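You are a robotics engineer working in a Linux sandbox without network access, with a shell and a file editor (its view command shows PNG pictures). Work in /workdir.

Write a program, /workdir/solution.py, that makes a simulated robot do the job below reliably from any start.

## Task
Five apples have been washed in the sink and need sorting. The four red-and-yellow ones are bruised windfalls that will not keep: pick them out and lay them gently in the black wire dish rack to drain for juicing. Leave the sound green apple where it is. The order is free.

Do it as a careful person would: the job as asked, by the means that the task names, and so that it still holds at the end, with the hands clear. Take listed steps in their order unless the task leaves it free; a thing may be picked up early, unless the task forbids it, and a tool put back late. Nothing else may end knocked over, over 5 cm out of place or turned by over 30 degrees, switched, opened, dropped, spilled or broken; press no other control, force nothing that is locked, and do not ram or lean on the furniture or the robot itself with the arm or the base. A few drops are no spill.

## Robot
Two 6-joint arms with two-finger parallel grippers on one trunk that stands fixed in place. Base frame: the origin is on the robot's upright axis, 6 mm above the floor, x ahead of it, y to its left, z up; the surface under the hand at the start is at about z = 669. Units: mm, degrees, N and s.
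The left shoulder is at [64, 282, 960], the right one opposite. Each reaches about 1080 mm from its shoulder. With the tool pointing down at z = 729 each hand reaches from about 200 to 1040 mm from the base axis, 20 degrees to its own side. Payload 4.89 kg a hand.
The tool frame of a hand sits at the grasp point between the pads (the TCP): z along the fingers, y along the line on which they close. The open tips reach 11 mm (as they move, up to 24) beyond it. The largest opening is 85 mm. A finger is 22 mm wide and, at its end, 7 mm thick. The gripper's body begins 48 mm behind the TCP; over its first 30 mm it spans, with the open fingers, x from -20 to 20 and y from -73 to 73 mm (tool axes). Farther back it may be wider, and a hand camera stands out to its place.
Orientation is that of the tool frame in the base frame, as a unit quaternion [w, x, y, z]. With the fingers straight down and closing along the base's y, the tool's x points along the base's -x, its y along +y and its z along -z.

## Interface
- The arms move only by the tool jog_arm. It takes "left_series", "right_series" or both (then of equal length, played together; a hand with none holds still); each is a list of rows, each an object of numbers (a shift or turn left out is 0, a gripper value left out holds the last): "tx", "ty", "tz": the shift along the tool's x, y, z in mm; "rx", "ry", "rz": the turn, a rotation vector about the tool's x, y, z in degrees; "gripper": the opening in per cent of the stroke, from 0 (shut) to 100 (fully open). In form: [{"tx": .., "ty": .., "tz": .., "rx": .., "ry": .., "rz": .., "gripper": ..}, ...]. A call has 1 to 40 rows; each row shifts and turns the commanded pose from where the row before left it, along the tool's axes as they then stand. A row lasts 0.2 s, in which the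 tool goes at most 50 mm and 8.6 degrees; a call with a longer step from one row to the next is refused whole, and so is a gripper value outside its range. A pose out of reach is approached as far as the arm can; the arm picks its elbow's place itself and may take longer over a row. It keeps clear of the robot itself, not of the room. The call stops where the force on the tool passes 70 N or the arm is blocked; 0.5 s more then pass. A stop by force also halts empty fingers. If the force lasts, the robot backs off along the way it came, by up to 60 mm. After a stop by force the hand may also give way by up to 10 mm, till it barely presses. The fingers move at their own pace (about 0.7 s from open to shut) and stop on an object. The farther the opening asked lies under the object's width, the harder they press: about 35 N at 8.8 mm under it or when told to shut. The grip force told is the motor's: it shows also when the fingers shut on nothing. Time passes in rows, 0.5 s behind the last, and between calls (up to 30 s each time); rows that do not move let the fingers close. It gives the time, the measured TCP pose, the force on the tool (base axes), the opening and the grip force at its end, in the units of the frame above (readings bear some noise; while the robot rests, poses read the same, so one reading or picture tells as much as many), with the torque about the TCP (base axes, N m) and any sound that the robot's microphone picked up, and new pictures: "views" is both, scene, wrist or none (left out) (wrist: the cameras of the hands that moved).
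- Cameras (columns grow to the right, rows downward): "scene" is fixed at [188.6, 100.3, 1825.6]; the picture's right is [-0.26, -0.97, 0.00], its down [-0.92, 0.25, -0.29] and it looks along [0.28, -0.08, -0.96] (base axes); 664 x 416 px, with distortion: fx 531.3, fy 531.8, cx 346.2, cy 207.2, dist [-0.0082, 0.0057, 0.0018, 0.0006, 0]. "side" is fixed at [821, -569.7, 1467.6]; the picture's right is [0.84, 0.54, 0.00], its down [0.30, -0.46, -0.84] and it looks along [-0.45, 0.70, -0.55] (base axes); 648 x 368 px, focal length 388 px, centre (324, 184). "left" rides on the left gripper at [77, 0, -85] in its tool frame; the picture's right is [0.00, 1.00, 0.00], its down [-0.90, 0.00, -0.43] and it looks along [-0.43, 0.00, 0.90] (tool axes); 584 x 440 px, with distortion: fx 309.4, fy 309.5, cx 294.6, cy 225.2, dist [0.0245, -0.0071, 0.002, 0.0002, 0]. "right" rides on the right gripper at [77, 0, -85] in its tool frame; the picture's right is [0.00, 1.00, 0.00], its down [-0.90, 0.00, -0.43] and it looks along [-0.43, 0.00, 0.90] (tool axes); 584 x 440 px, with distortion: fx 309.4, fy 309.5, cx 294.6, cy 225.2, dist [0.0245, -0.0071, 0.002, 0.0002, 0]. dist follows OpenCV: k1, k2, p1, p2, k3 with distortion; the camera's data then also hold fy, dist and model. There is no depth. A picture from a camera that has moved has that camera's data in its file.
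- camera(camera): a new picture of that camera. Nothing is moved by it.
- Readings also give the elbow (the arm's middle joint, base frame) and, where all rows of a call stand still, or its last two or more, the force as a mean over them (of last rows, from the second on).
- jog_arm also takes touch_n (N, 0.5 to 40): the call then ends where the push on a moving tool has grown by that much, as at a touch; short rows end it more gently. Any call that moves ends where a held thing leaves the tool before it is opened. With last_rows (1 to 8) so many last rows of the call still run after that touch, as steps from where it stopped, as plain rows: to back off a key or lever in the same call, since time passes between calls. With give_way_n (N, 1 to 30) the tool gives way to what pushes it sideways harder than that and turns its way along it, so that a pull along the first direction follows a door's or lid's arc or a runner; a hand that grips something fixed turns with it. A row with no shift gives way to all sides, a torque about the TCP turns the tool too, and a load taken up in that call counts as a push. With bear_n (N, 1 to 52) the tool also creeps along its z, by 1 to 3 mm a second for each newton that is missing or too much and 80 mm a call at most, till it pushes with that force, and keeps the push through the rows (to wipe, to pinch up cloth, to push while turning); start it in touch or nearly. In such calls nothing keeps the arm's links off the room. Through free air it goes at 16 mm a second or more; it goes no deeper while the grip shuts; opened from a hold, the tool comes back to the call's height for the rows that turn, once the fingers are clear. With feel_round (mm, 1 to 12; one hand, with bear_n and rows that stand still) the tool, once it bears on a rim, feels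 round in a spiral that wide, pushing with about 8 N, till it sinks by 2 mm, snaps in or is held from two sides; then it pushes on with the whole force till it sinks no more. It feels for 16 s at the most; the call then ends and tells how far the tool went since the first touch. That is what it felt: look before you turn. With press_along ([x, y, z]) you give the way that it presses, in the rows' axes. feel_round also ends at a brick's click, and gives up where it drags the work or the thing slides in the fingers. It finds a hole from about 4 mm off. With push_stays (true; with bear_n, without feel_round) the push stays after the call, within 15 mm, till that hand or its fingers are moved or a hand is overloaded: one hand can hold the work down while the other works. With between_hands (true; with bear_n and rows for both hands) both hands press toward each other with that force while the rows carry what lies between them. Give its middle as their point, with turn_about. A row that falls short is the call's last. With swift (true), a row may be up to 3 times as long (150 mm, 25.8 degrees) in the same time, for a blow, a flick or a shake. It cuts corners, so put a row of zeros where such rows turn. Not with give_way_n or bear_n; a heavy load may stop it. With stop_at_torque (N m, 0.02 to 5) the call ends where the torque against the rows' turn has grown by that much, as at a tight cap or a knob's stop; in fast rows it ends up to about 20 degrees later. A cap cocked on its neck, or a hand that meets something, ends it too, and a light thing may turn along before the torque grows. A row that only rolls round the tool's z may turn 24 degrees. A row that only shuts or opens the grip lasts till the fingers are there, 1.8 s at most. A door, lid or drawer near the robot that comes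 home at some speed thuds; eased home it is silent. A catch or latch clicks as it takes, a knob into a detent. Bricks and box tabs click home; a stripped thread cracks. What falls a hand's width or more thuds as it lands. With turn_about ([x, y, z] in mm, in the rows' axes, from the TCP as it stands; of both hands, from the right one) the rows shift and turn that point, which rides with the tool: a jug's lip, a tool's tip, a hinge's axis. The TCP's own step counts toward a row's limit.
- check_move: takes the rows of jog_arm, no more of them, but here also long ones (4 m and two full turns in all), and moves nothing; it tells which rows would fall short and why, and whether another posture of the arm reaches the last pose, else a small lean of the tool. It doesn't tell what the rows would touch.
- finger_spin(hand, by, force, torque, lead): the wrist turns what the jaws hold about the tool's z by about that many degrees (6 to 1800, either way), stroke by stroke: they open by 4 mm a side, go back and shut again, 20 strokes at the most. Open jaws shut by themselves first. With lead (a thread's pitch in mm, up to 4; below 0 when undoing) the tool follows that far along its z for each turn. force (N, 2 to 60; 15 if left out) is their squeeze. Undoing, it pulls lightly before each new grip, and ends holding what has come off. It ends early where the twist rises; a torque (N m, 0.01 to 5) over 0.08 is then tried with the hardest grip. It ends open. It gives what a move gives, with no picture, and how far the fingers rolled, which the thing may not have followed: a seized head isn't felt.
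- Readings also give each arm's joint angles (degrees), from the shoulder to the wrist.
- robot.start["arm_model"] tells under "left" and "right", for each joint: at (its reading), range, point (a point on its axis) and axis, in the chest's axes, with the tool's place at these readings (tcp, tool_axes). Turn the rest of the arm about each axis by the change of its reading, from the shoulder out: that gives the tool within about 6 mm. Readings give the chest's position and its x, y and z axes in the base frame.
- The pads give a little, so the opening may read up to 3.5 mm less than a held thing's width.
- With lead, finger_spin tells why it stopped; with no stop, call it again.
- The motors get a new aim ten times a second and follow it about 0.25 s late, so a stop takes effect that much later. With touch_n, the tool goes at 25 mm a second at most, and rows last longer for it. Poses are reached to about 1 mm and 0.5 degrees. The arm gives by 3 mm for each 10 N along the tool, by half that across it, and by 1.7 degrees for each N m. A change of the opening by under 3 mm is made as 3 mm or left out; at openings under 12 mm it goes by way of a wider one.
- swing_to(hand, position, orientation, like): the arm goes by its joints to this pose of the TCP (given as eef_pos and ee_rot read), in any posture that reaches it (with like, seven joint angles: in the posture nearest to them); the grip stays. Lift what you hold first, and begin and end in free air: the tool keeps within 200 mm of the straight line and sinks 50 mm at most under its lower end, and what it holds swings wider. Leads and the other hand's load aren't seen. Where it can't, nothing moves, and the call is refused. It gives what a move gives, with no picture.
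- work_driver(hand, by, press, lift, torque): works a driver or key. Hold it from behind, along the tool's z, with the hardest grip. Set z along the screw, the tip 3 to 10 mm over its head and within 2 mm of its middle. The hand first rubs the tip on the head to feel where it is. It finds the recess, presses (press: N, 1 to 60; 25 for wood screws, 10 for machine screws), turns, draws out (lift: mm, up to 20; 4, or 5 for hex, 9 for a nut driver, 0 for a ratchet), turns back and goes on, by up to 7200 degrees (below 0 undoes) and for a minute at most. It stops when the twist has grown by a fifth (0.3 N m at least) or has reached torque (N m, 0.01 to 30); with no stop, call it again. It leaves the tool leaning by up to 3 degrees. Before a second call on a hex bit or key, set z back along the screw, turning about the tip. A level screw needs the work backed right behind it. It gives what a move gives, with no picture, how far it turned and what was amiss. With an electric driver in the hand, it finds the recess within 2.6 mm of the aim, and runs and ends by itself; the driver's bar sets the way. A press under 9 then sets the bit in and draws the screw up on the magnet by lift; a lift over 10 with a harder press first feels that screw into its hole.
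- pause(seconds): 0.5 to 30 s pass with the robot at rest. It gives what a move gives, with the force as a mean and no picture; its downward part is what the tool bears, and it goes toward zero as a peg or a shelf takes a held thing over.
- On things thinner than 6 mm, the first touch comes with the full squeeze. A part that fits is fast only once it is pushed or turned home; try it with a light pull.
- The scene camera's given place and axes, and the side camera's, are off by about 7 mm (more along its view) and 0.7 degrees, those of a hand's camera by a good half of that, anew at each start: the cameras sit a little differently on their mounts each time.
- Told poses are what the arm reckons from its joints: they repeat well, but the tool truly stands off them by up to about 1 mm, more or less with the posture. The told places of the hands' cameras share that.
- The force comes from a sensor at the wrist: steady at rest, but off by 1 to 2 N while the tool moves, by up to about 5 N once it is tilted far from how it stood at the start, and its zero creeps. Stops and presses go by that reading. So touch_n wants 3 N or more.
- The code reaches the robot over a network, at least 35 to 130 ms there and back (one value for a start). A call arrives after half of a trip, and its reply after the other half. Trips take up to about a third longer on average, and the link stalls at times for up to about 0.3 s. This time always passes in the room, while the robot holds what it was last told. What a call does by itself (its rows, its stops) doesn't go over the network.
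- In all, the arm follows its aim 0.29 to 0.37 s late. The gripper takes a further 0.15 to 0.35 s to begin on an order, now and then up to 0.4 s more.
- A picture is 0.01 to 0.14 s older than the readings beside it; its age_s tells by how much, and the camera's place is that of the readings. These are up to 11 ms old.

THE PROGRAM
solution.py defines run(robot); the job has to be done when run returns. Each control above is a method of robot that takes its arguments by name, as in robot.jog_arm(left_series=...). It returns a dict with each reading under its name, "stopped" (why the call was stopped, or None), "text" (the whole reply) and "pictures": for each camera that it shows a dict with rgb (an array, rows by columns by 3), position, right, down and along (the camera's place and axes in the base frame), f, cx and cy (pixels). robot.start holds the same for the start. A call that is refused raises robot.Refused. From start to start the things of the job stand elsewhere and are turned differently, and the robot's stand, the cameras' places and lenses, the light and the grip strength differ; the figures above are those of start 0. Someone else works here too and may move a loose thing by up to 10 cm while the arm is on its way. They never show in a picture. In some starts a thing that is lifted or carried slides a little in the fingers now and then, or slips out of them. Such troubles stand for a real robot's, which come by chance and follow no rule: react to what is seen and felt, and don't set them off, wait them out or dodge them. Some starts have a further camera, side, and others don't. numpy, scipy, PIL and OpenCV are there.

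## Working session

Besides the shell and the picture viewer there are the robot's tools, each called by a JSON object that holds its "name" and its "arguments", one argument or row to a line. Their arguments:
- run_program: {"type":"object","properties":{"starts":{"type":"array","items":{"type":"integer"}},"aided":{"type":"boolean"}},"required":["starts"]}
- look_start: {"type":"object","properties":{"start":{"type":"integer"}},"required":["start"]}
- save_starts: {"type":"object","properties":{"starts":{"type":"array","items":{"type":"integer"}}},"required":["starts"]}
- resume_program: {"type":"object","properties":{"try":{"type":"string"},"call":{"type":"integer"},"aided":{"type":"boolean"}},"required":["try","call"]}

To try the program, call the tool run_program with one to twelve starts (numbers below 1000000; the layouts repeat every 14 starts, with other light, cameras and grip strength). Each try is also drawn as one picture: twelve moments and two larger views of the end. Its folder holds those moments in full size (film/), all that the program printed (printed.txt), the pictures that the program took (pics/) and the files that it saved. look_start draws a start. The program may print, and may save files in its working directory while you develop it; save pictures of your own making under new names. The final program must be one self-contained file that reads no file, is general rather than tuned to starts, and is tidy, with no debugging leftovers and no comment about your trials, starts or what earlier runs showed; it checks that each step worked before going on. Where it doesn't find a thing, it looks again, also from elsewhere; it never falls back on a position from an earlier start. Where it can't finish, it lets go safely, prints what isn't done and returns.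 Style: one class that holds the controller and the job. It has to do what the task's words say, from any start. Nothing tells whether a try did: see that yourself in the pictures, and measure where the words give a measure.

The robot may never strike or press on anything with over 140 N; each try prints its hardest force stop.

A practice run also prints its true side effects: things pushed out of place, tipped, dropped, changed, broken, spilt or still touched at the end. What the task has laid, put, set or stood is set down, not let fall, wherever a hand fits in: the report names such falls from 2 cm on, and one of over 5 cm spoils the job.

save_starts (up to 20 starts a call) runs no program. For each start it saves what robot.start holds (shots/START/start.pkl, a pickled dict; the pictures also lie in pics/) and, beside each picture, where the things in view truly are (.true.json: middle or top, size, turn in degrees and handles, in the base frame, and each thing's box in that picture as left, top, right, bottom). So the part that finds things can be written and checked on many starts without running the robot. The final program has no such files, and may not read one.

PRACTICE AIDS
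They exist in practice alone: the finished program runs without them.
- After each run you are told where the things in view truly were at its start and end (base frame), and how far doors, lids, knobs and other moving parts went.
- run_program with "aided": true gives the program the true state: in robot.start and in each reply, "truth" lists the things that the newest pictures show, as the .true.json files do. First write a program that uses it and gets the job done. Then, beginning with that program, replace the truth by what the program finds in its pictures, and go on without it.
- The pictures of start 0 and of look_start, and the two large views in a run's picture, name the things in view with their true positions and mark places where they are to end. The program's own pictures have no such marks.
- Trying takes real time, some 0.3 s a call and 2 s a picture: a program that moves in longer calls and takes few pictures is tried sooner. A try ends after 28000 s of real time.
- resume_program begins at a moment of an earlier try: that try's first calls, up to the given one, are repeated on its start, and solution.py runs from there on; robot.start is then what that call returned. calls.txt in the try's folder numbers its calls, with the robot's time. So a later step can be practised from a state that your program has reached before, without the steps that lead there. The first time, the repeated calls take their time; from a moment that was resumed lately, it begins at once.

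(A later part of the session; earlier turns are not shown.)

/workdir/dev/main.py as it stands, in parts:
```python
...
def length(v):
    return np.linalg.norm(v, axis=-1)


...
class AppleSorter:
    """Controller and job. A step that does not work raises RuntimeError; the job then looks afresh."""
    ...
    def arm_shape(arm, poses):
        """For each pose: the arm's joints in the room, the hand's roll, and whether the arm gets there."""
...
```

```bash
cd /workdir/runs; sed -n 90,99p 006_start1/printed.txt | cut -c1-330; grep -c . 006_start*/calls.txt | head -3; head -c 1500 006_start12/calls.txt; echo; grep -h "held \[" 006_start{2,4,5,9,11,12}/printed.txt 005*/printed.txt | cut -c1-100 | paste - - - | cut -c1-260 | head -40
```

```text
   pic 25 w[433. -36. 723.][-4.9  5.4  3. ]/1.00/1.00 w[ 456. -120.  722.][-5.1  6.2  3. ]/1.00/0.99 G[526. -36. 722.][-5.5  5.6  1.9]/0.58/0.99
  221.6 r go 2 [ 463.7 -112.5  776.4   -5.   -10.  -110. ] [-0.1  0.6 -0.2] [0.8, 0.2, -0.2] 80.5 0.1 
   pic 26 w[434. -34. 722.][-3.7  6.5  2.9]/0.93/0.98 w[ 457. -118.  722.][-4.3  8.4  2.9]/0.92/0.98
  225.5 r go 2 [ 456.7 -117.6  722.4   -5.   -10.  -110. ] [ 0.3 -1.  -1.4] [0.6, 0.1, -0.1] 80.5 0.1 
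    jog {'gripper': 77.17647058823529} [457.2, -118.6, 721.4] [1.06, -0.39, 0.39] 67.2 12.1 stopped in row 1 (right hand): the held thing left the tool; the commanded pose is now the measured one
   pic 27 w[437. -34. 722.][-1.   7.3  2.9]/0.52/0.94
     held [ 0.6 -0.  -1.1] [-0.5 -7.1  2.9] alt -0.1 [2.5 6.1 2.8]
  231.6 r go 1 [ 475.7  -99.6  854.9   -5.   -10.  -110. ] [-0.5 -0.2  0.1] [0.7, -0.2, -1.6] 67.2 4.0 
  241.6 r go 3 [ 490.   281.3 1039.8   -5.   -10.   130. ] [ 1.2 -1.   0.8] [0.2, -0.7, -1.1] 67.2 3.8 
   stays 28 !!NO [426.9 252.3 871.8 -10.3   0.9] [-5.1 -6.4  0.6 -0.3] -0.05
006_start1/calls.txt:150
006_start10/calls.txt:24
006_start11/calls.txt:133
1 4.0 s jog_arm
2 5.4 s jog_arm
3 6.9 s jog_arm
4 7.0 s camera
5 9.6 s jog_arm
6 9.7 s camera
7 16.3 s jog_arm
8 16.4 s camera
9 21.3 s jog_arm
10 21.4 s camera
11 26.1 s jog_arm
12 26.2 s camera
13 34.7 s jog_arm
14 34.9 s camera
15 39.8 s jog_arm
16 39.9 s camera
17 44.6 s jog_arm
18 44.9 s camera
19 51.6 s jog_arm
20 51.7 s camera
21 57.0 s jog_arm
22 57.1 s camera
23 61.4 s jog_arm
24 61.5 s camera
25 70.7 s jog_arm
26 74.8 s jog_arm
27 74.9 s camera
28 80.0 s jog_arm
29 80.0 s camera
30 83.9 s jog_arm
31 85.0 s jog_arm
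32 85.1 s camera
33 86.0 s jog_arm
34 89.1 s jog_arm
35 91.1 s jog_arm
36 95.6 s jog_arm
37 101.3 s jog_arm
38 103.8 s jog_arm
39 103.9 s camera
40 105.2 s jog_arm
41 108.3 s jog_arm
42 110.5 s jog_arm
43 115.2 s jog_arm
44 115.3 s camera
45 119.8 s jog_arm
46 119.9 s camera
47 129.3 s jog_arm
48 134.3 s jog_arm
49 134.4 s camera
50 139.2 s jog_arm
51 139.3 s camera
52 143.2 s jog_arm
53 144.5 s jog_arm
54 146.4 s jog_arm
55 146.5 s camera
56 149.6 s jog_arm
57 155.1 s jog_arm
58 155.2 s camera
59 160.8 s jog_arm
60 166.5 s jog_arm
61 170.0 s jog_arm
62 170.1 s camera
63 171.5 s jog_arm
64 173.1 s jog_arm
65 174.6 s jog_arm
66 176.1 s jog_arm
67 177.7 s jog_arm
68 179.4 s jog_arm
69 182.6 s jog_arm
70 184.7 s jog_arm
71 187.8 s jog_arm
72 187.8 s camera
73 192.3 s jog_arm
74 192.4 s camera
75 199.8 s jog_arm
76 203.2 s jog_arm
77 203.3 s camera
78 208.1 s jog_arm
79 208.2 s camera
80 212.1 s jog_arm
81 213.4 s jog_arm
82 215.4 s jog_arm
83 215.5 s camera
8
     held [-0.1 -0.   0.9] [0.3 0.9 1.9] alt 0.1 [-1.6  0.1  0.9]	     held [ 0.5 -0.3  0.4] [0.8 0.7 1.4] alt 131.4 [-1.4 -0.6  1.1]	     held [ 0.9 -0.2 -0. ] [1.2 0.7 1. ] alt 3.9 [-2.1 -0.5  1.5]
     held [-0.   0.   0.9] [-1.   0.7  2.7] alt 0.1 [-2.   0.3 -0.1]	     held [0.3 0.1 0.2] [-0.7  0.8  2. ] alt 132.1 [-1.2 -1.9  1. ]	     held [-0.4 -0.3  1.2] [-1.4  0.4  3. ] alt 2.0 [-0.3 -0.8 -0.1]
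     held [-0.2  0.   0.4] [0.2 0.1 1.6] alt 0.0 [-1.1  2.6  0.9]	     held [-1.3 -0.2  3.8] [-0.9 -0.1  5. ] alt 125.6 [ 0.4  0.4 -2.2]	     held [-1.4 -1.5  3.6] [-1.  -1.4  4.8] alt 3.0 [ 1.2  0.4 -2.6]
     held [-0.2  0.  -0.4] [ 1.6  0.5 -0.8] alt -0.0 [-1.7  0.7 -0.2]	     held [-0.  -0.2 -0.6] [ 1.8  0.3 -1. ] alt 134.1 [-0.9 -1.6  0.3]	     held [ 0.4  0.4 -0.9] [ 2.2  0.9 -1.3] alt 3.8 [-2. -2.  1.]
     held [ 0.4  0.  -0.4] [-1.   0.4  2.4] alt -0.1 [-0.2 -0.8  3.9]	     held [-0.   0.  -0.3] [-1.4  0.5  2.5] alt 128.4 [-0.9 -0.4  3.5]	     held [ 0.2 -0.1 -0.8] [-1.2  0.3  2. ] alt 5.4 [-0.4 -0.3  3.8]
     held [ 0.3  0.  -0.4] [0.8 1.8 0.8] alt -0.1 [-3.  -1.1  2.9]	     held [ 0.3  0.4 -0.9] [0.8 2.2 0.3] alt 131.9 [-2.7  0.4  3.5]	     held [-0.2  0.5 -0.8] [0.3 2.2 0.4] alt 4.9 [-2.4 -0.3  3.5]
     held [-0.2  0.   0.2] [-2.  -0.1  5.9] alt -0.0 [ 2.7 -4.2  3.9]	     held [-0.1  0.2  1.1] [-1.9  0.2  6.8] alt 133.0 [-3.7 -2.9  2.9]	     held [ 0.7 -0.5 -0.8] [-1.1 -0.5  4.9] alt 7.4 [-4.1 -5.   4. ]
     held [-0.4 -0.  -0.1] [-2.6 -0.2  5.1] alt -0.1 [-0.2  1.   3.9]	     held [ 0.5 -0.6 -1.1] [-1.7 -0.8  4.1] alt 134.4 [-2.  -1.2  4.7]	     held [ 0.6 -0.2 -1. ] [-1.5 -0.5  4.2] alt 7.1 [-2.6 -1.1  4.5]
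     held [ 0.2 -0.   1. ] [-1.   0.   4.5] alt -0.0 [-1.9  0.5  1.5]	     held [0.1 0.2 0.6] [-1.   0.2  4.1] alt 134.2 [-0.4  1.2  1.3]	     held [-0.   0.3  0.4] [-1.2  0.3  4. ] alt 3.7 [-0.4  1.7  1.7]
     held [0.2 0.  1. ] [0.8 1.3 3. ] alt 0.1 [-1.6 -1.9  1.6]	     held [ 2.7  0.1 -2. ] [3.3 1.4 0. ] alt 134.9 [-5.5  2.9  3.8]	     held [ 0.6 -0.2  1.6] [1.2 1.1 3.6] alt 3.1 [-1.1 -3.2  1.2]
     held [0.2 0.  0.1] [-2.2  0.4  5.7] alt 0.0 [-1.2  1.4  1.6]	     held [ 1.2  0.4 -2. ] [-1.2  0.9  3.6] alt 135.9 [-3.4  2.1  3. ]	     held [ 0.9  0.7 -1.5] [-1.5  1.2  4.2] alt 4.8 [-1.9  1.5  2.9]
     held [-0.5  0.  -0.5] [-1.3  0.5  2.8] alt -0.1 [-0.  -1.   1.5]	     held [-0.3 -0.7 -1.4] [-1.1 -0.2  1.8] alt 136.5 [-0.1 -1.5  2.3]	     held [-0.3 -0.1 -0.6] [-1.2  0.5  2.7] alt 3.2 [-0.5 -1.2  2. ]
     held [-0.1 -0.   0.5] [ 1.6 -0.6 -1.2] alt -0.0 [ 1.9 -1.5 -1.7]	     held [0.  0.4 0.1] [ 1.8 -0.2 -1.6] alt 130.2 [ 2.8 -0.2 -1.2]	     held [-0.1  0.7  0.2] [ 1.7  0.1 -1.5] alt 2.4 [ 2.2  0.4 -1. ]
     held [ 0.2 -0.   0.5] [ 2.6 -0.2 -1.7] alt -0.0 [ 2.7 -1.1 -1.7]	     held [ 0.1  0.4 -0.4] [ 2.5  0.1 -2.7] alt 128.7 [ 2.4 -0.9 -1.4]	     held [-0.2  0.3 -0.2] [ 2.2  0.  -2.4] alt 1.6 [ 2.2 -0.4 -1.3]
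     held [ 0.2 -0.   0.3] [ 1.8 -0.3 -1.7] alt 0.1 [ 0.5  0.5 -1.6]	     held [1.2 0.  0.6] [ 2.7 -0.3 -1.4] alt 131.8 [-0.1 -0.3 -2. ]	     held [ 1.5  0.2 -0.4] [ 3.1 -0.1 -2.4] alt 4.1 [ 0.4 -0.3 -0.8]
     held [-0.4  0.  -0.2] [ 2.3  0.  -3.6] alt 0.0 [ 1.   1.3 -1.7]	     held [ 1.4 -0.2 -5.4] [ 4.1 -0.2 -8.7] alt 139.6 [ 0.1 -1.2  3.3]	     held [ 1.5  0.8 -4.9] [ 4.2  0.9 -8.2] alt 3.0 [-0.7 -0.7  3.5]
     held [-0.  -0.   0.7] [1.5 0.7 0.2] alt 0.1 [-0.5 -0.1 -0.8]	     held [ 1.1 -0.7 -0.3] [ 2.6  0.  -0.8] alt 128.3 [ 0.2 -0.1  0.8]	     held [-0.2 -0.5  0. ] [ 1.3  0.2 -0.5] alt 3.5 [-0.4 -0.2  0. ]
     held [ 0.2 -0.   0.4] [-1.5 -0.3  3.6] alt -0.0 [-0.1  1.  -0.9]	     held [-3.4 -2.9  5.7] [-5.1 -3.2  8.9] alt 126.7 [ 1.2 -4.  -4. ]	     held [ 1.1 -0.5 -0.9] [-0.7 -0.8  2.3] alt 7.8 [-1.2  1.4  1. ]
     held [ 0.2 -0.   0.7] [-0.9 -0.7  3.1] alt 0.0 [-1.5  0.5 -0.8]	     held [0.1 0.1 1.7] [-0.9 -0.6  4.1] alt 132.2 [-0.7 -1.5 -0.7]	     held [-0.1 -0.1  1.2] [-1.1 -0.8  3.6] alt 3.7 [-0.5 -1.3 -1.2]
     held [ 0.   0.  -0.4] [ 1.3  0.5 -0.9] alt -0.0 [ 0.2 -0.1 -0.9]	     held [-0.3  0.6  0.9] [0.9 1.  0.4] alt 129.4 [-1.1  1.  -1.3]	     held [-0.8  0.5  1. ] [0.5 0.9 0.5] alt 2.8 [-0.8  0.5 -2.1]
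     held [ 0.2 -0.   0.6] [-0.7  0.2  1.4] alt 0.0 [ 0.1  0.7 -2.3]	     held [ 0.7 -0.5  8.9] [-0.2 -0.2  9.7] alt 0.5 [-0.2  0.7 -1.8]	     held [-0.   0.   0.8] [ 0.2 -0.6  1.5] alt 0.0 [ 0.  -0.  -2.3]
     held [-0.3 -0.1 -0.1] [-0.1 -0.8  0.7] alt 133.4 [ 0.6 -0.1 -1.7]	     held [-0.1  0.1 -0. ] [ 0.1 -0.5  0.7] alt 3.1 [ 0.5  0.3 -2.2]	     held [-0.4 -0.   1.5] [-0.4 -0.5  1.6] alt 0.1 [ 0.3  1.  -2.3]
     held [-0.8 -0.4  1. ] [-0.8 -1.   1.2] alt 129.0 [-0.4  1.  -2.3]	     held [-0.4  0.   0.7] [-0.4 -0.5  0.8] alt 3.4 [ 0.1 -0.3 -2.1]	     held [ 0.  -0.   0.1] [ 1.8 -0.2 -1. ] alt 0.1 [-0.3  0.2 -2.3]
     held [ 0.1 -0.6  0.2] [ 1.9 -0.8 -0.8] alt 133.2 [ 0.7  0.9 -2.8]	     held [ 0.2 -0.1  0.3] [ 1.9 -0.3 -0.8] alt 3.3 [-0.2  0.6 -2.8]	     held [ 0.1  0.  -0.1] [ 3.2 -0.1 -2.9] alt 0.0 [ 1.   0.3 -3.3]
     held [-0.3 -0.1 -0. ] [ 2.8 -0.2 -2.8] alt 133.6 [ 1.2  1.1 -3.6]	     held [-0.6 -0.3 -0.1] [ 2.5 -0.4 -2.9] alt 3.1 [ 1.6  0.9 -3.1]	     held [ 0.1 -0.   1. ] [-0.7 -0.7  2.7] alt -0.0 [1.8 1.  3.2]
     held [ 0.4 -0.2  1.4] [-0.4 -0.9  3.2] alt 133.3 [ 1.  -1.4  2. ]	     held [ 0.7  0.2 -0.2] [-0.1 -0.5  1.6] alt 4.8 [ 1.1 -2.7  4.5]	     held [-0.4  0.   0.5] [-1.4  0.5  2.7] alt -0.0 [-0.3  0.1  3.2]
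     held [ 0.1  0.3 -0.7] [-0.9  0.9  1.5] alt 127.2 [-0.4 -0.5  3.9]	     held [-0.2  0.9 -0.1] [-1.2  1.4  2.2] alt 2.9 [0.1 0.7 3.7]	     held [-0.2 -0.   0.3] [-2.   0.4  4.5] alt -0.0 [ 2.4 -2.9  3.2]
     held [ 0.  -0.2  1. ] [-1.7  0.2  5.2] alt 134.0 [ 1.  -3.9  1.9]	     held [ 0.  -0.2  1. ] [-1.7  0.2  5.2] alt 3.8 [ 1.3 -3.3  2.3]	     held [-0.3  0.   0.2] [-1.8 -0.4  4. ] alt 0.0 [ 1.1 -2.9  2.3]
     held [-0.3  0.   0.2] [-1.8 -0.4  4. ] alt 243.4 [ 48.4 -37.7   2.8]	     held [-0.3  0.   0.2] [-1.8 -0.4  4. ] alt 243.4 [-47.6  32.3  17.8]	     held [ 0.  -0.6  0.9] [-1.5 -1.   4.7] alt 242.8 [ 2.1 -3.7  1.2]
     held [-1.   0.4  0.6] [-2.5 -0.   4.4] alt 3.5 [-1.1 -2.1  2. ]	     held [-0.2 -0.   0.8] [0.2 0.2 0.3] alt -0.0 [-0.1 -0.1 -0.3]	     held [ 0.7  0.2 -0. ] [ 1.2  0.3 -0.5] alt 124.5 [-1.  -0.5  1.1]
     held [ 0.4  0.2 -0.3] [ 0.9  0.4 -0.8] alt 3.1 [-0.1  0.4  0.6]	     held [0.2 0.  0.6] [ 0.4 -0.3  2.1] alt 0.1 [-0.3  1.4 -0.2]	     held [ 1.5  0.1 -1. ] [ 1.7 -0.2  0.5] alt 130.4 [-1.6  2.1  1.4]
     held [-0.1 -0.3  0.6] [ 0.1 -0.7  2.1] alt 2.0 [-0.2  0.7  0.9]	     held [-0.8 -0.   0.4] [ 2.  -0.7 -1.6] alt 0.0 [-0.3  0.4 -0.3]	     held [-1.2  0.5  2.4] [ 1.6 -0.1  0.5] alt 130.7 [-0.9  0.7 -1.9]
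     held [-1.1  0.3  2.8] [ 1.8 -0.4  0.9] alt 2.4 [-1.1  1.1 -1.3]	     held [ 0.   0.  -0.1] [ 0.9  0.2 -0. ] alt 0.0 [-0.   0.3 -0.3]	     held [0.8 0.3 0.3] [1.6 0.5 0.3] alt 130.8 [-1.1 -0.1 -0.4]
     held [0.2 0.3 0.7] [1.  0.4 0.7] alt 3.1 [-0.7  0.1 -0.2]		
```

```bash
cd /workdir/dev; cat > tspan.py <<'E'
import pickle,re,glob,json
from main import *
np.set_printoptions(precision=1,suppress=True,linewidth=200)
rob=SimpleNamespace(start=pickle.load(open('../shots/7/start.pkl','rb')))
A=AppleSorter(rob)
R=[]
for f in glob.glob('../runs/00[56]_*/printed.txt'):
    for l in open(f):
        m=re.match(r'\s+([\d.]+) ([lr]) go \d+ \[(.*?)\] \[(.*?)\]',l)
        if m and ('SHORT' not in l or 'None' in l):
            p=np.array(m[3].split(),float);e=np.array(m[4].split(),float)
            s=A.arm_shape(A.arms[m[2]=='r'],p[None])
            R.append((round(length(s.knuckle-s.shoulder)[0]),round(length(e),1),round(s.roll[0]),f.split('/')[2],m[1],m[2]))
R.sort()
seen=set()
for r in R:
    if (r[0]>770 or r[1]>3.5 or r[0]<330) and (r[0],r[3],round(r[1])) not in seen: seen.add((r[0],r[3],round(r[1])));print(r)
for f in sorted(glob.glob('../shots/*/start.pkl')):
    s=pickle.load(open(f,'rb'));print(f.split('/')[2],{k:np.array(v['position']).round() for k,v in s['pictures'].items() if k in('scene','side')},np.round(s['left_eef_pos']),np.round(s['right_eef_pos']),s['left_joint angles'][0],s['right_joint angles'][0])
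E
OMP_NUM_THREADS=1 python3 tspan.py; grep -n -m3 -B6 -A3 "SHORT None" ../runs/006_start3/printed.txt | cut -c1-160
```

```text
(206, np.float64(0.4), -17, '006_start27', '442.4', 'l')
(206, np.float64(0.9), 129, '006_start27', '257.6', 'l')
(207, np.float64(1.0), 10, '006_start27', '192.6', 'l')
(216, np.float64(0.7), -59, '006_start27', '127.4', 'l')
(221, np.float64(0.5), -17, '006_start27', '438.9', 'l')
(221, np.float64(1.0), 9, '006_start27', '189.1', 'l')
(222, np.float64(0.6), 129, '006_start27', '254.1', 'l')
(230, np.float64(0.5), -60, '006_start27', '135.0', 'l')
(241, np.float64(0.1), -17, '006_start27', '453.3', 'l')
(245, np.float64(1.0), 8, '006_start27', '202.3', 'l')
(248, np.float64(0.4), 130, '006_start27', '265.2', 'l')
(252, np.float64(1.1), -30, '006_start27', '415.6', 'l')
(253, np.float64(0.9), 159, '006_start11', '92.1', 'l')
(255, np.float64(0.3), -111, '006_start27', '379.3', 'l')
(260, np.float64(0.7), -110, '006_start27', '376.0', 'l')
(263, np.float64(0.6), 158, '006_start11', '100.1', 'l')
(270, np.float64(0.5), -110, '006_start27', '389.9', 'l')
(273, np.float64(0.9), -22, '006_start11', '160.9', 'l')
(275, np.float64(0.8), 57, '006_start27', '351.9', 'l')
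(277, np.float64(0.6), 155, '006_start12', '242.4', 'l')
(282, np.float64(0.4), 155, '006_start12', '238.7', 'l')
(282, np.float64(0.5), -23, '006_start11', '157.4', 'l')
(286, np.float64(0.8), -67, '006_start27', '121.7', 'l')
(289, np.float64(1.6), -66, '006_start27', '116.7', 'l')
(292, np.float64(1.6), 154, '006_start12', '255.0', 'l')
(296, np.float64(0.5), -23, '006_start11', '173.6', 'l')
(300, np.float64(0.5), 156, '006_start11', '86.4', 'l')
(301, np.float64(1.4), 156, '006_start11', '81.2', 'l')
(303, np.float64(1.0), 156, '006_start11', '102.2', 'l')
(309, np.float64(0.9), -85, '006_start4', '267.5', 'r')
(320, np.float64(0.5), -109, '006_start27', '392.0', 'l')
(320, np.float64(0.9), -109, '006_start27', '370.3', 'l')
(320, np.float64(1.4), -85, '006_start4', '263.6', 'r')
(321, np.float64(0.7), -108, '006_start27', '365.9', 'l')
(321, np.float64(1.0), -21, '006_start12', '170.0', 'l')
(323, np.float64(0.5), 57, '006_start27', '347.8', 'l')
(324, np.float64(0.1), -17, '006_start27', '455.4', 'l')
(325, np.float64(0.1), 3, '006_start27', '183.4', 'l')
(325, np.float64(0.7), -29, '006_start27', '426.2', 'l')
(326, np.float64(0.6), -18, '006_start27', '428.6', 'l')
(326, np.float64(2.0), -29, '006_start27', '410.4', 'l')
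(327, np.float64(0.9), 3, '006_start27', '178.3', 'l')
(406, np.float64(3.6), 93, '006_start27', '269.6', 'l')
(539, np.float64(490.8), 46, '006_start3', '120.6', 'l')
(557, np.float64(3.9), 69, '006_start12', '436.3', 'r')
(771, np.float64(0.6), 75, '006_start11', '304.6', 'r')
(771, np.float64(1.5), 31, '006_start2', '32.5', 'l')
(773, np.float64(1.0), 58, '005_start0', '253.3', 'r')
(773, np.float64(1.2), -38, '006_start3', '93.1', 'l')
(775, np.float64(1.0), 30, '006_start3', '50.9', 'l')
(775, np.float64(1.1), -73, '006_start11', '264.6', 'r')
(775, np.float64(1.1), 21, '005_start0', '316.9', 'r')
(776, np.float64(0.3), 59, '005_start0', '278.2', 'r')
(776, np.float64(0.6), 21, '005_start0', '345.2', 'r')
(777, np.float64(0.6), 55, '006_start12', '356.9', 'r')
(777, np.float64(0.8), 83, '006_start2', '276.5', 'r')
(777, np.float64(1.5), 33, '006_start4', '32.2', 'l')
(778, np.float64(0.4), 58, '006_start9', '288.8', 'r')
(778, np.float64(0.7), -97, '005_start0', '327.1', 'r')
(778, np.float64(2.7), 58, '006_start9', '255.2', 'r')
(779, np.float64(0.7), -76, '006_start5', '84.8', 'r')
(779, np.float64(0.7), 2, '006_start6', '21.1', 'l')
(780, np.float64(1.1), 95, '006_start27', '562.4', 'r')
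(780, np.float64(1.6), -97, '005_start0', '215.5', 'r')
(781, np.float64(0.3), 57, '006_start9', '260.3', 'r')
(781, np.float64(0.9), -78, '005_start0', '211.7', 'r')
(781, np.float64(0.9), -78, '006_start6', '290.3', 'r')
(781, np.float64(1.1), -84, '006_start27', '480.5', 'r')
(782, np.float64(0.6), -78, '006_start6', '62.5', 'r')
(783, np.float64(1.6), 43, '005_start7', '40.0', 'l')
(784, np.float64(0.6), -35, '006_start4', '165.3', 'l')
(785, np.float64(0.5), 13, '006_start4', '245.0', 'r')
(785, np.float64(1.1), -74, '006_start12', '284.8', 'r')
(785, np.float64(2.3), -76, '006_start9', '64.0', 'r')
(786, np.float64(0.7), 11, '006_start9', '333.5', 'r')
(786, np.float64(0.7), 12, '006_start2', '339.8', 'r')
(787, np.float64(0.3), 11, '006_start9', '352.7', 'r')
(787, np.float64(0.5), -79, '006_start1', '397.6', 'r')
(787, np.float64(0.5), 79, '006_start6', '281.1', 'r')
(787, np.float64(0.9), -79, '006_start1', '249.2', 'r')
(787, np.float64(1.0), -28, '006_start2', '111.6', 'l')
(788, np.float64(0.3), -36, '006_start3', '82.1', 'l')
(788, np.float64(0.5), -74, '006_start5', '149.6', 'r')
(788, np.float64(0.6), -74, '006_start5', '275.5', 'r')
(788, np.float64(0.6), 11, '006_start9', '329.4', 'r')
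(789, np.float64(0.7), -74, '006_start5', '64.8', 'r')
(790, np.float64(0.2), 62, '005_start7', '262.6', 'r')
(790, np.float64(0.9), -77, '006_start27', '477.0', 'r')
(791, np.float64(0.6), -63, '006_start6', '293.3', 'r')
(792, np.float64(0.3), -64, '006_start6', '245.1', 'r')
(792, np.float64(0.7), 25, '006_start3', '40.3', 'l')
(793, np.float64(0.3), -79, '006_start1', '191.9', 'r')
(794, np.float64(0.4), -65, '006_start1', '303.1', 'r')
(794, np.float64(0.4), -63, '006_start6', '65.5', 'r')
(794, np.float64(0.4), 103, '006_start9', '294.5', 'r')
(794, np.float64(0.7), 92, '006_start1', '290.7', 'r')
(795, np.float64(0.4), 11, '006_start9', '355.8', 'r')
(795, np.float64(0.5), 77, '006_start1', '408.6', 'r')
(795, np.float64(0.7), -76, '005_start7', '60.3', 'r')
(795, np.float64(0.7), 77, '006_start1', '362.9', 'r')
(795, np.float64(1.9), -78, '006_start2', '194.9', 'r')
(796, np.float64(0.4), -8, '006_start3', '21.1', 'l')
(796, np.float64(0.6), -53, '006_start2', '198.1', 'r')
(797, np.float64(0.3), 83, '006_start11', '330.4', 'r')
(797, np.float64(0.6), -29, '006_start4', '301.5', 'r')
(797, np.float64(1.0), -41, '005_start7', '129.3', 'r')
(797, np.float64(1.8), 42, '005_start7', '30.7', 'l')
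(798, np.float64(0.6), -16, '006_start6', '134.4', 'r')
(798, np.float64(0.6), 27, '006_start5', '32.3', 'l')
(798, np.float64(0.7), 71, '006_start12', '293.2', 'r')
(798, np.float64(1.1), 73, '005_start0', '337.4', 'r')
(799, np.float64(0.2), -42, '006_start4', '185.6', 'r')
(799, np.float64(0.4), 72, '005_start7', '71.3', 'r')
(799, np.float64(0.4), 79, '006_start2', '206.4', 'r')
(799, np.float64(0.7), 77, '006_start9', '76.4', 'r')
(800, np.float64(0.5), 73, '005_start0', '224.6', 'r')
(800, np.float64(1.2), 23, '006_start5', '215.8', 'r')
(801, np.float64(0.2), 23, '006_start5', '340.5', 'r')
(801, np.float64(0.6), -81, '006_start9', '215.9', 'r')
(801, np.float64(0.6), -65, '006_start1', '194.9', 'r')
(801, np.float64(0.7), 79, '006_start5', '93.3', 'r')
(801, np.float64(1.4), 117, '005_start0', '284.1', 'r')
(802, np.float64(0.3), 63, '006_start6', '301.1', 'r')
(802, np.float64(0.6), 27, '006_start1', '390.1', 'r')
(803, np.float64(0.3), 31, '006_start6', '32.5', 'l')
(803, np.float64(0.5), 73, '006_start4', '193.3', 'r')
(803, np.float64(0.9), -77, '006_start4', '182.0', 'r')
(803, np.float64(0.9), 1, '005_start7', '324.5', 'r')
(803, np.float64(0.9), 24, '006_start12', '426.4', 'r')
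(803, np.float64(1.1), -90, '006_start5', '81.8', 'r')
(804, np.float64(0.6), -2, '005_start7', '20.1', 'l')
(804, np.float64(0.7), 75, '006_start27', '489.3', 'r')
(804, np.float64(0.8), -35, '006_start3', '73.9', 'l')
(804, np.float64(1.0), -63, '005_start0', '322.3', 'r')
(804, np.float64(1.0), 78, '006_start11', '273.1', 'r')
(805, np.float64(0.3), -35, '006_start3', '119.4', 'l')
(805, np.float64(0.3), 17, '005_start0', '367.1', 'r')
(805, np.float64(0.9), -51, '005_start7', '63.4', 'r')
(805, np.float64(1.1), -72, '006_start12', '281.3', 'r')
(805, np.float64(1.2), -35, '006_start3', '83.6', 'l')
(805, np.float64(5.0), -73, '006_start5', '61.8', 'r')
(805, np.float64(82.3), -35, '006_start3', '121.5', 'l')
(805, np.float64(90.9), -35, '006_start3', '122.4', 'l')
(805, np.float64(99.8), -35, '006_start3', '123.3', 'l')
(805, np.float64(111.3), -35, '006_start3', '124.2', 'l')
(805, np.float64(119.5), -35, '006_start3', '125.1', 'l')
(805, np.float64(128.0), -35, '006_start3', '126.0', 'l')
(805, np.float64(138.9), -35, '006_start3', '126.9', 'l')
(805, np.float64(147.1), -35, '006_start3', '127.8', 'l')
(805, np.float64(158.2), -35, '006_start3', '128.7', 'l')
(805, np.float64(167.4), -35, '006_start3', '129.5', 'l')
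(805, np.float64(176.3), -35, '006_start3', '130.4', 'l')
(805, np.float64(185.1), -35, '006_start3', '131.3', 'l')
(805, np.float64(190.3), -35, '006_start3', '132.2', 'l')
(805, np.float64(196.0), -35, '006_start3', '134.8', 'l')
0 {'scene': array([ 189.,  100., 1826.]), 'side': array([ 821., -570., 1468.])} [ 476.  297. 1225.] [ 513. -282. 1225.] -1.5 0.5
1 {'scene': array([ 923., -325., 1549.]), 'side': array([ 254., -580., 1485.])} [ 430.  200. 1247.] [ 510. -232. 1206.] 12.6 6.7
10 {'scene': array([ 745., -566., 1538.]), 'side': array([ 168., -850., 1767.])} [ 509.  235. 1162.] [ 513. -282. 1162.] 6.4 0.5
11 {'scene': array([ 839., -366., 1566.]), 'side': array([ 611.,  586., 1646.])} [ 435.  188. 1237.] [ 539. -154. 1178.] 14.0 14.9
12 {'scene': array([ 467., -557., 1437.]), 'side': array([   27., -1140.,  1846.])} [ 486.  280. 1218.] [ 374. -104. 1238.] 0.8 27.7
13 {'scene': array([ 788., -267., 1597.]), 'side': array([ 395., -882., 1611.])} [ 458.  322. 1152.] [ 388.  -26. 1200.] -5.3 35.1
2 {'scene': array([ 854., -269., 1662.]), 'side': array([ 162., -391., 1662.])} [ 449.  152. 1230.] [ 512. -282. 1229.] 18.0 0.5
3 {'scene': array([ 755., -441., 1553.]), 'side': array([ 205., -861., 1662.])} [ 474.  300. 1188.] [ 545. -132. 1158.] -1.9 17.0
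4 {'scene': array([ 797., -357., 1600.]), 'side': array([  50., -391., 1601.])} [ 519.  212. 1196.] [ 513. -282. 1196.] 9.0 0.5
5 {'scene': array([ 857., -367., 1620.]), 'side': array([ 443., -796., 1829.])} [ 508.  237. 1174.] [ 423. -213. 1246.] 6.1 10.9
6 {'scene': array([ 414., -662., 1483.]), 'side': array([ 626.,  -84., 1786.])} [ 459.  118. 1179.] [ 530. -293. 1220.] 21.5 -0.8
7 {'scene': array([  13., -361., 1590.]), 'side': array([ 782., -500., 1590.])} [ 536.  165. 1154.] [ 458. -323. 1224.] 13.8 -5.4
9 {'scene': array([ 761.,  -41., 1764.]), 'side': array([ 255., -654., 1428.])} [ 457.  324. 1189.] [ 513. -282. 1190.] -5.7 0.5
40-  113.0 l go 2 [ 602.8 -116.6  713.8    0.    25.   -80. ] [-0.   0.3  0.1] [-0.4, -0.9, 0.3] 80.4 0.1 
41-    jog {'gripper': 77.17647058823529} [602.8, -116.4, 714.0] [-0.54, -0.81, 0.33] 66.9 1.2 
42-    jog {'gripper': 72.23529411764707} [602.8, -116.5, 714.3] [-0.5, -1.05, 0.93] 66.3 12.3 
43-   pic 17 w[619. -34. 714.][0.6 0.2 0.4]/0.93/1.02 G[508. -89. 714.][ 0.  -0.5 -0.6]/0.67/1.01
44-     held [-0.3 -0.   0.4] [-0.7  0.7  0.7] alt -0.1 [-0.2  0.4  0.3]
45-  119.4 l go 1 [ 612.7 -172.8  836.2    0.    25.   -80. ] [ 0.1 -0.1 -0.3] [-0.8, -0.5, -2.3] 66.3 12.4 
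46:  120.6 l go 3 [ 559.3  300.7 1023.4    0.    25.    60. ] [  52.9 -472.5 -121.8] [-0.5, -0.6, -1.6] 66.3 12.7 !!SHORT None
47-Trying again: a move ended early (None).
48:  121.5 l go 3 [ 612.7 -172.7  836.7    0.    25.   -80. ] [-1.4  3.  82.2] [-0.3, -1.2, -2.2] 66.3 12.6 !!SHORT None
49-Trying again: a move ended early (None).
50:  122.4 l go 3 [ 612.7 -172.7  836.7    0.    25.   -80. ] [-2.3  4.  90.8] [-0.2, -0.7, -1.8] 66.3 11.9 !!SHORT None
51-Trying again: a move ended early (None).
52-  123.3 l go 3 [ 612.7 -172.7  836.7    0.    25.   -80. ] [-3.1  4.9 99.6] [0.2, -0.2, -2.0] 66.3 12.2 !!SHORT None
53-Trying again: a move ended early (None).
```

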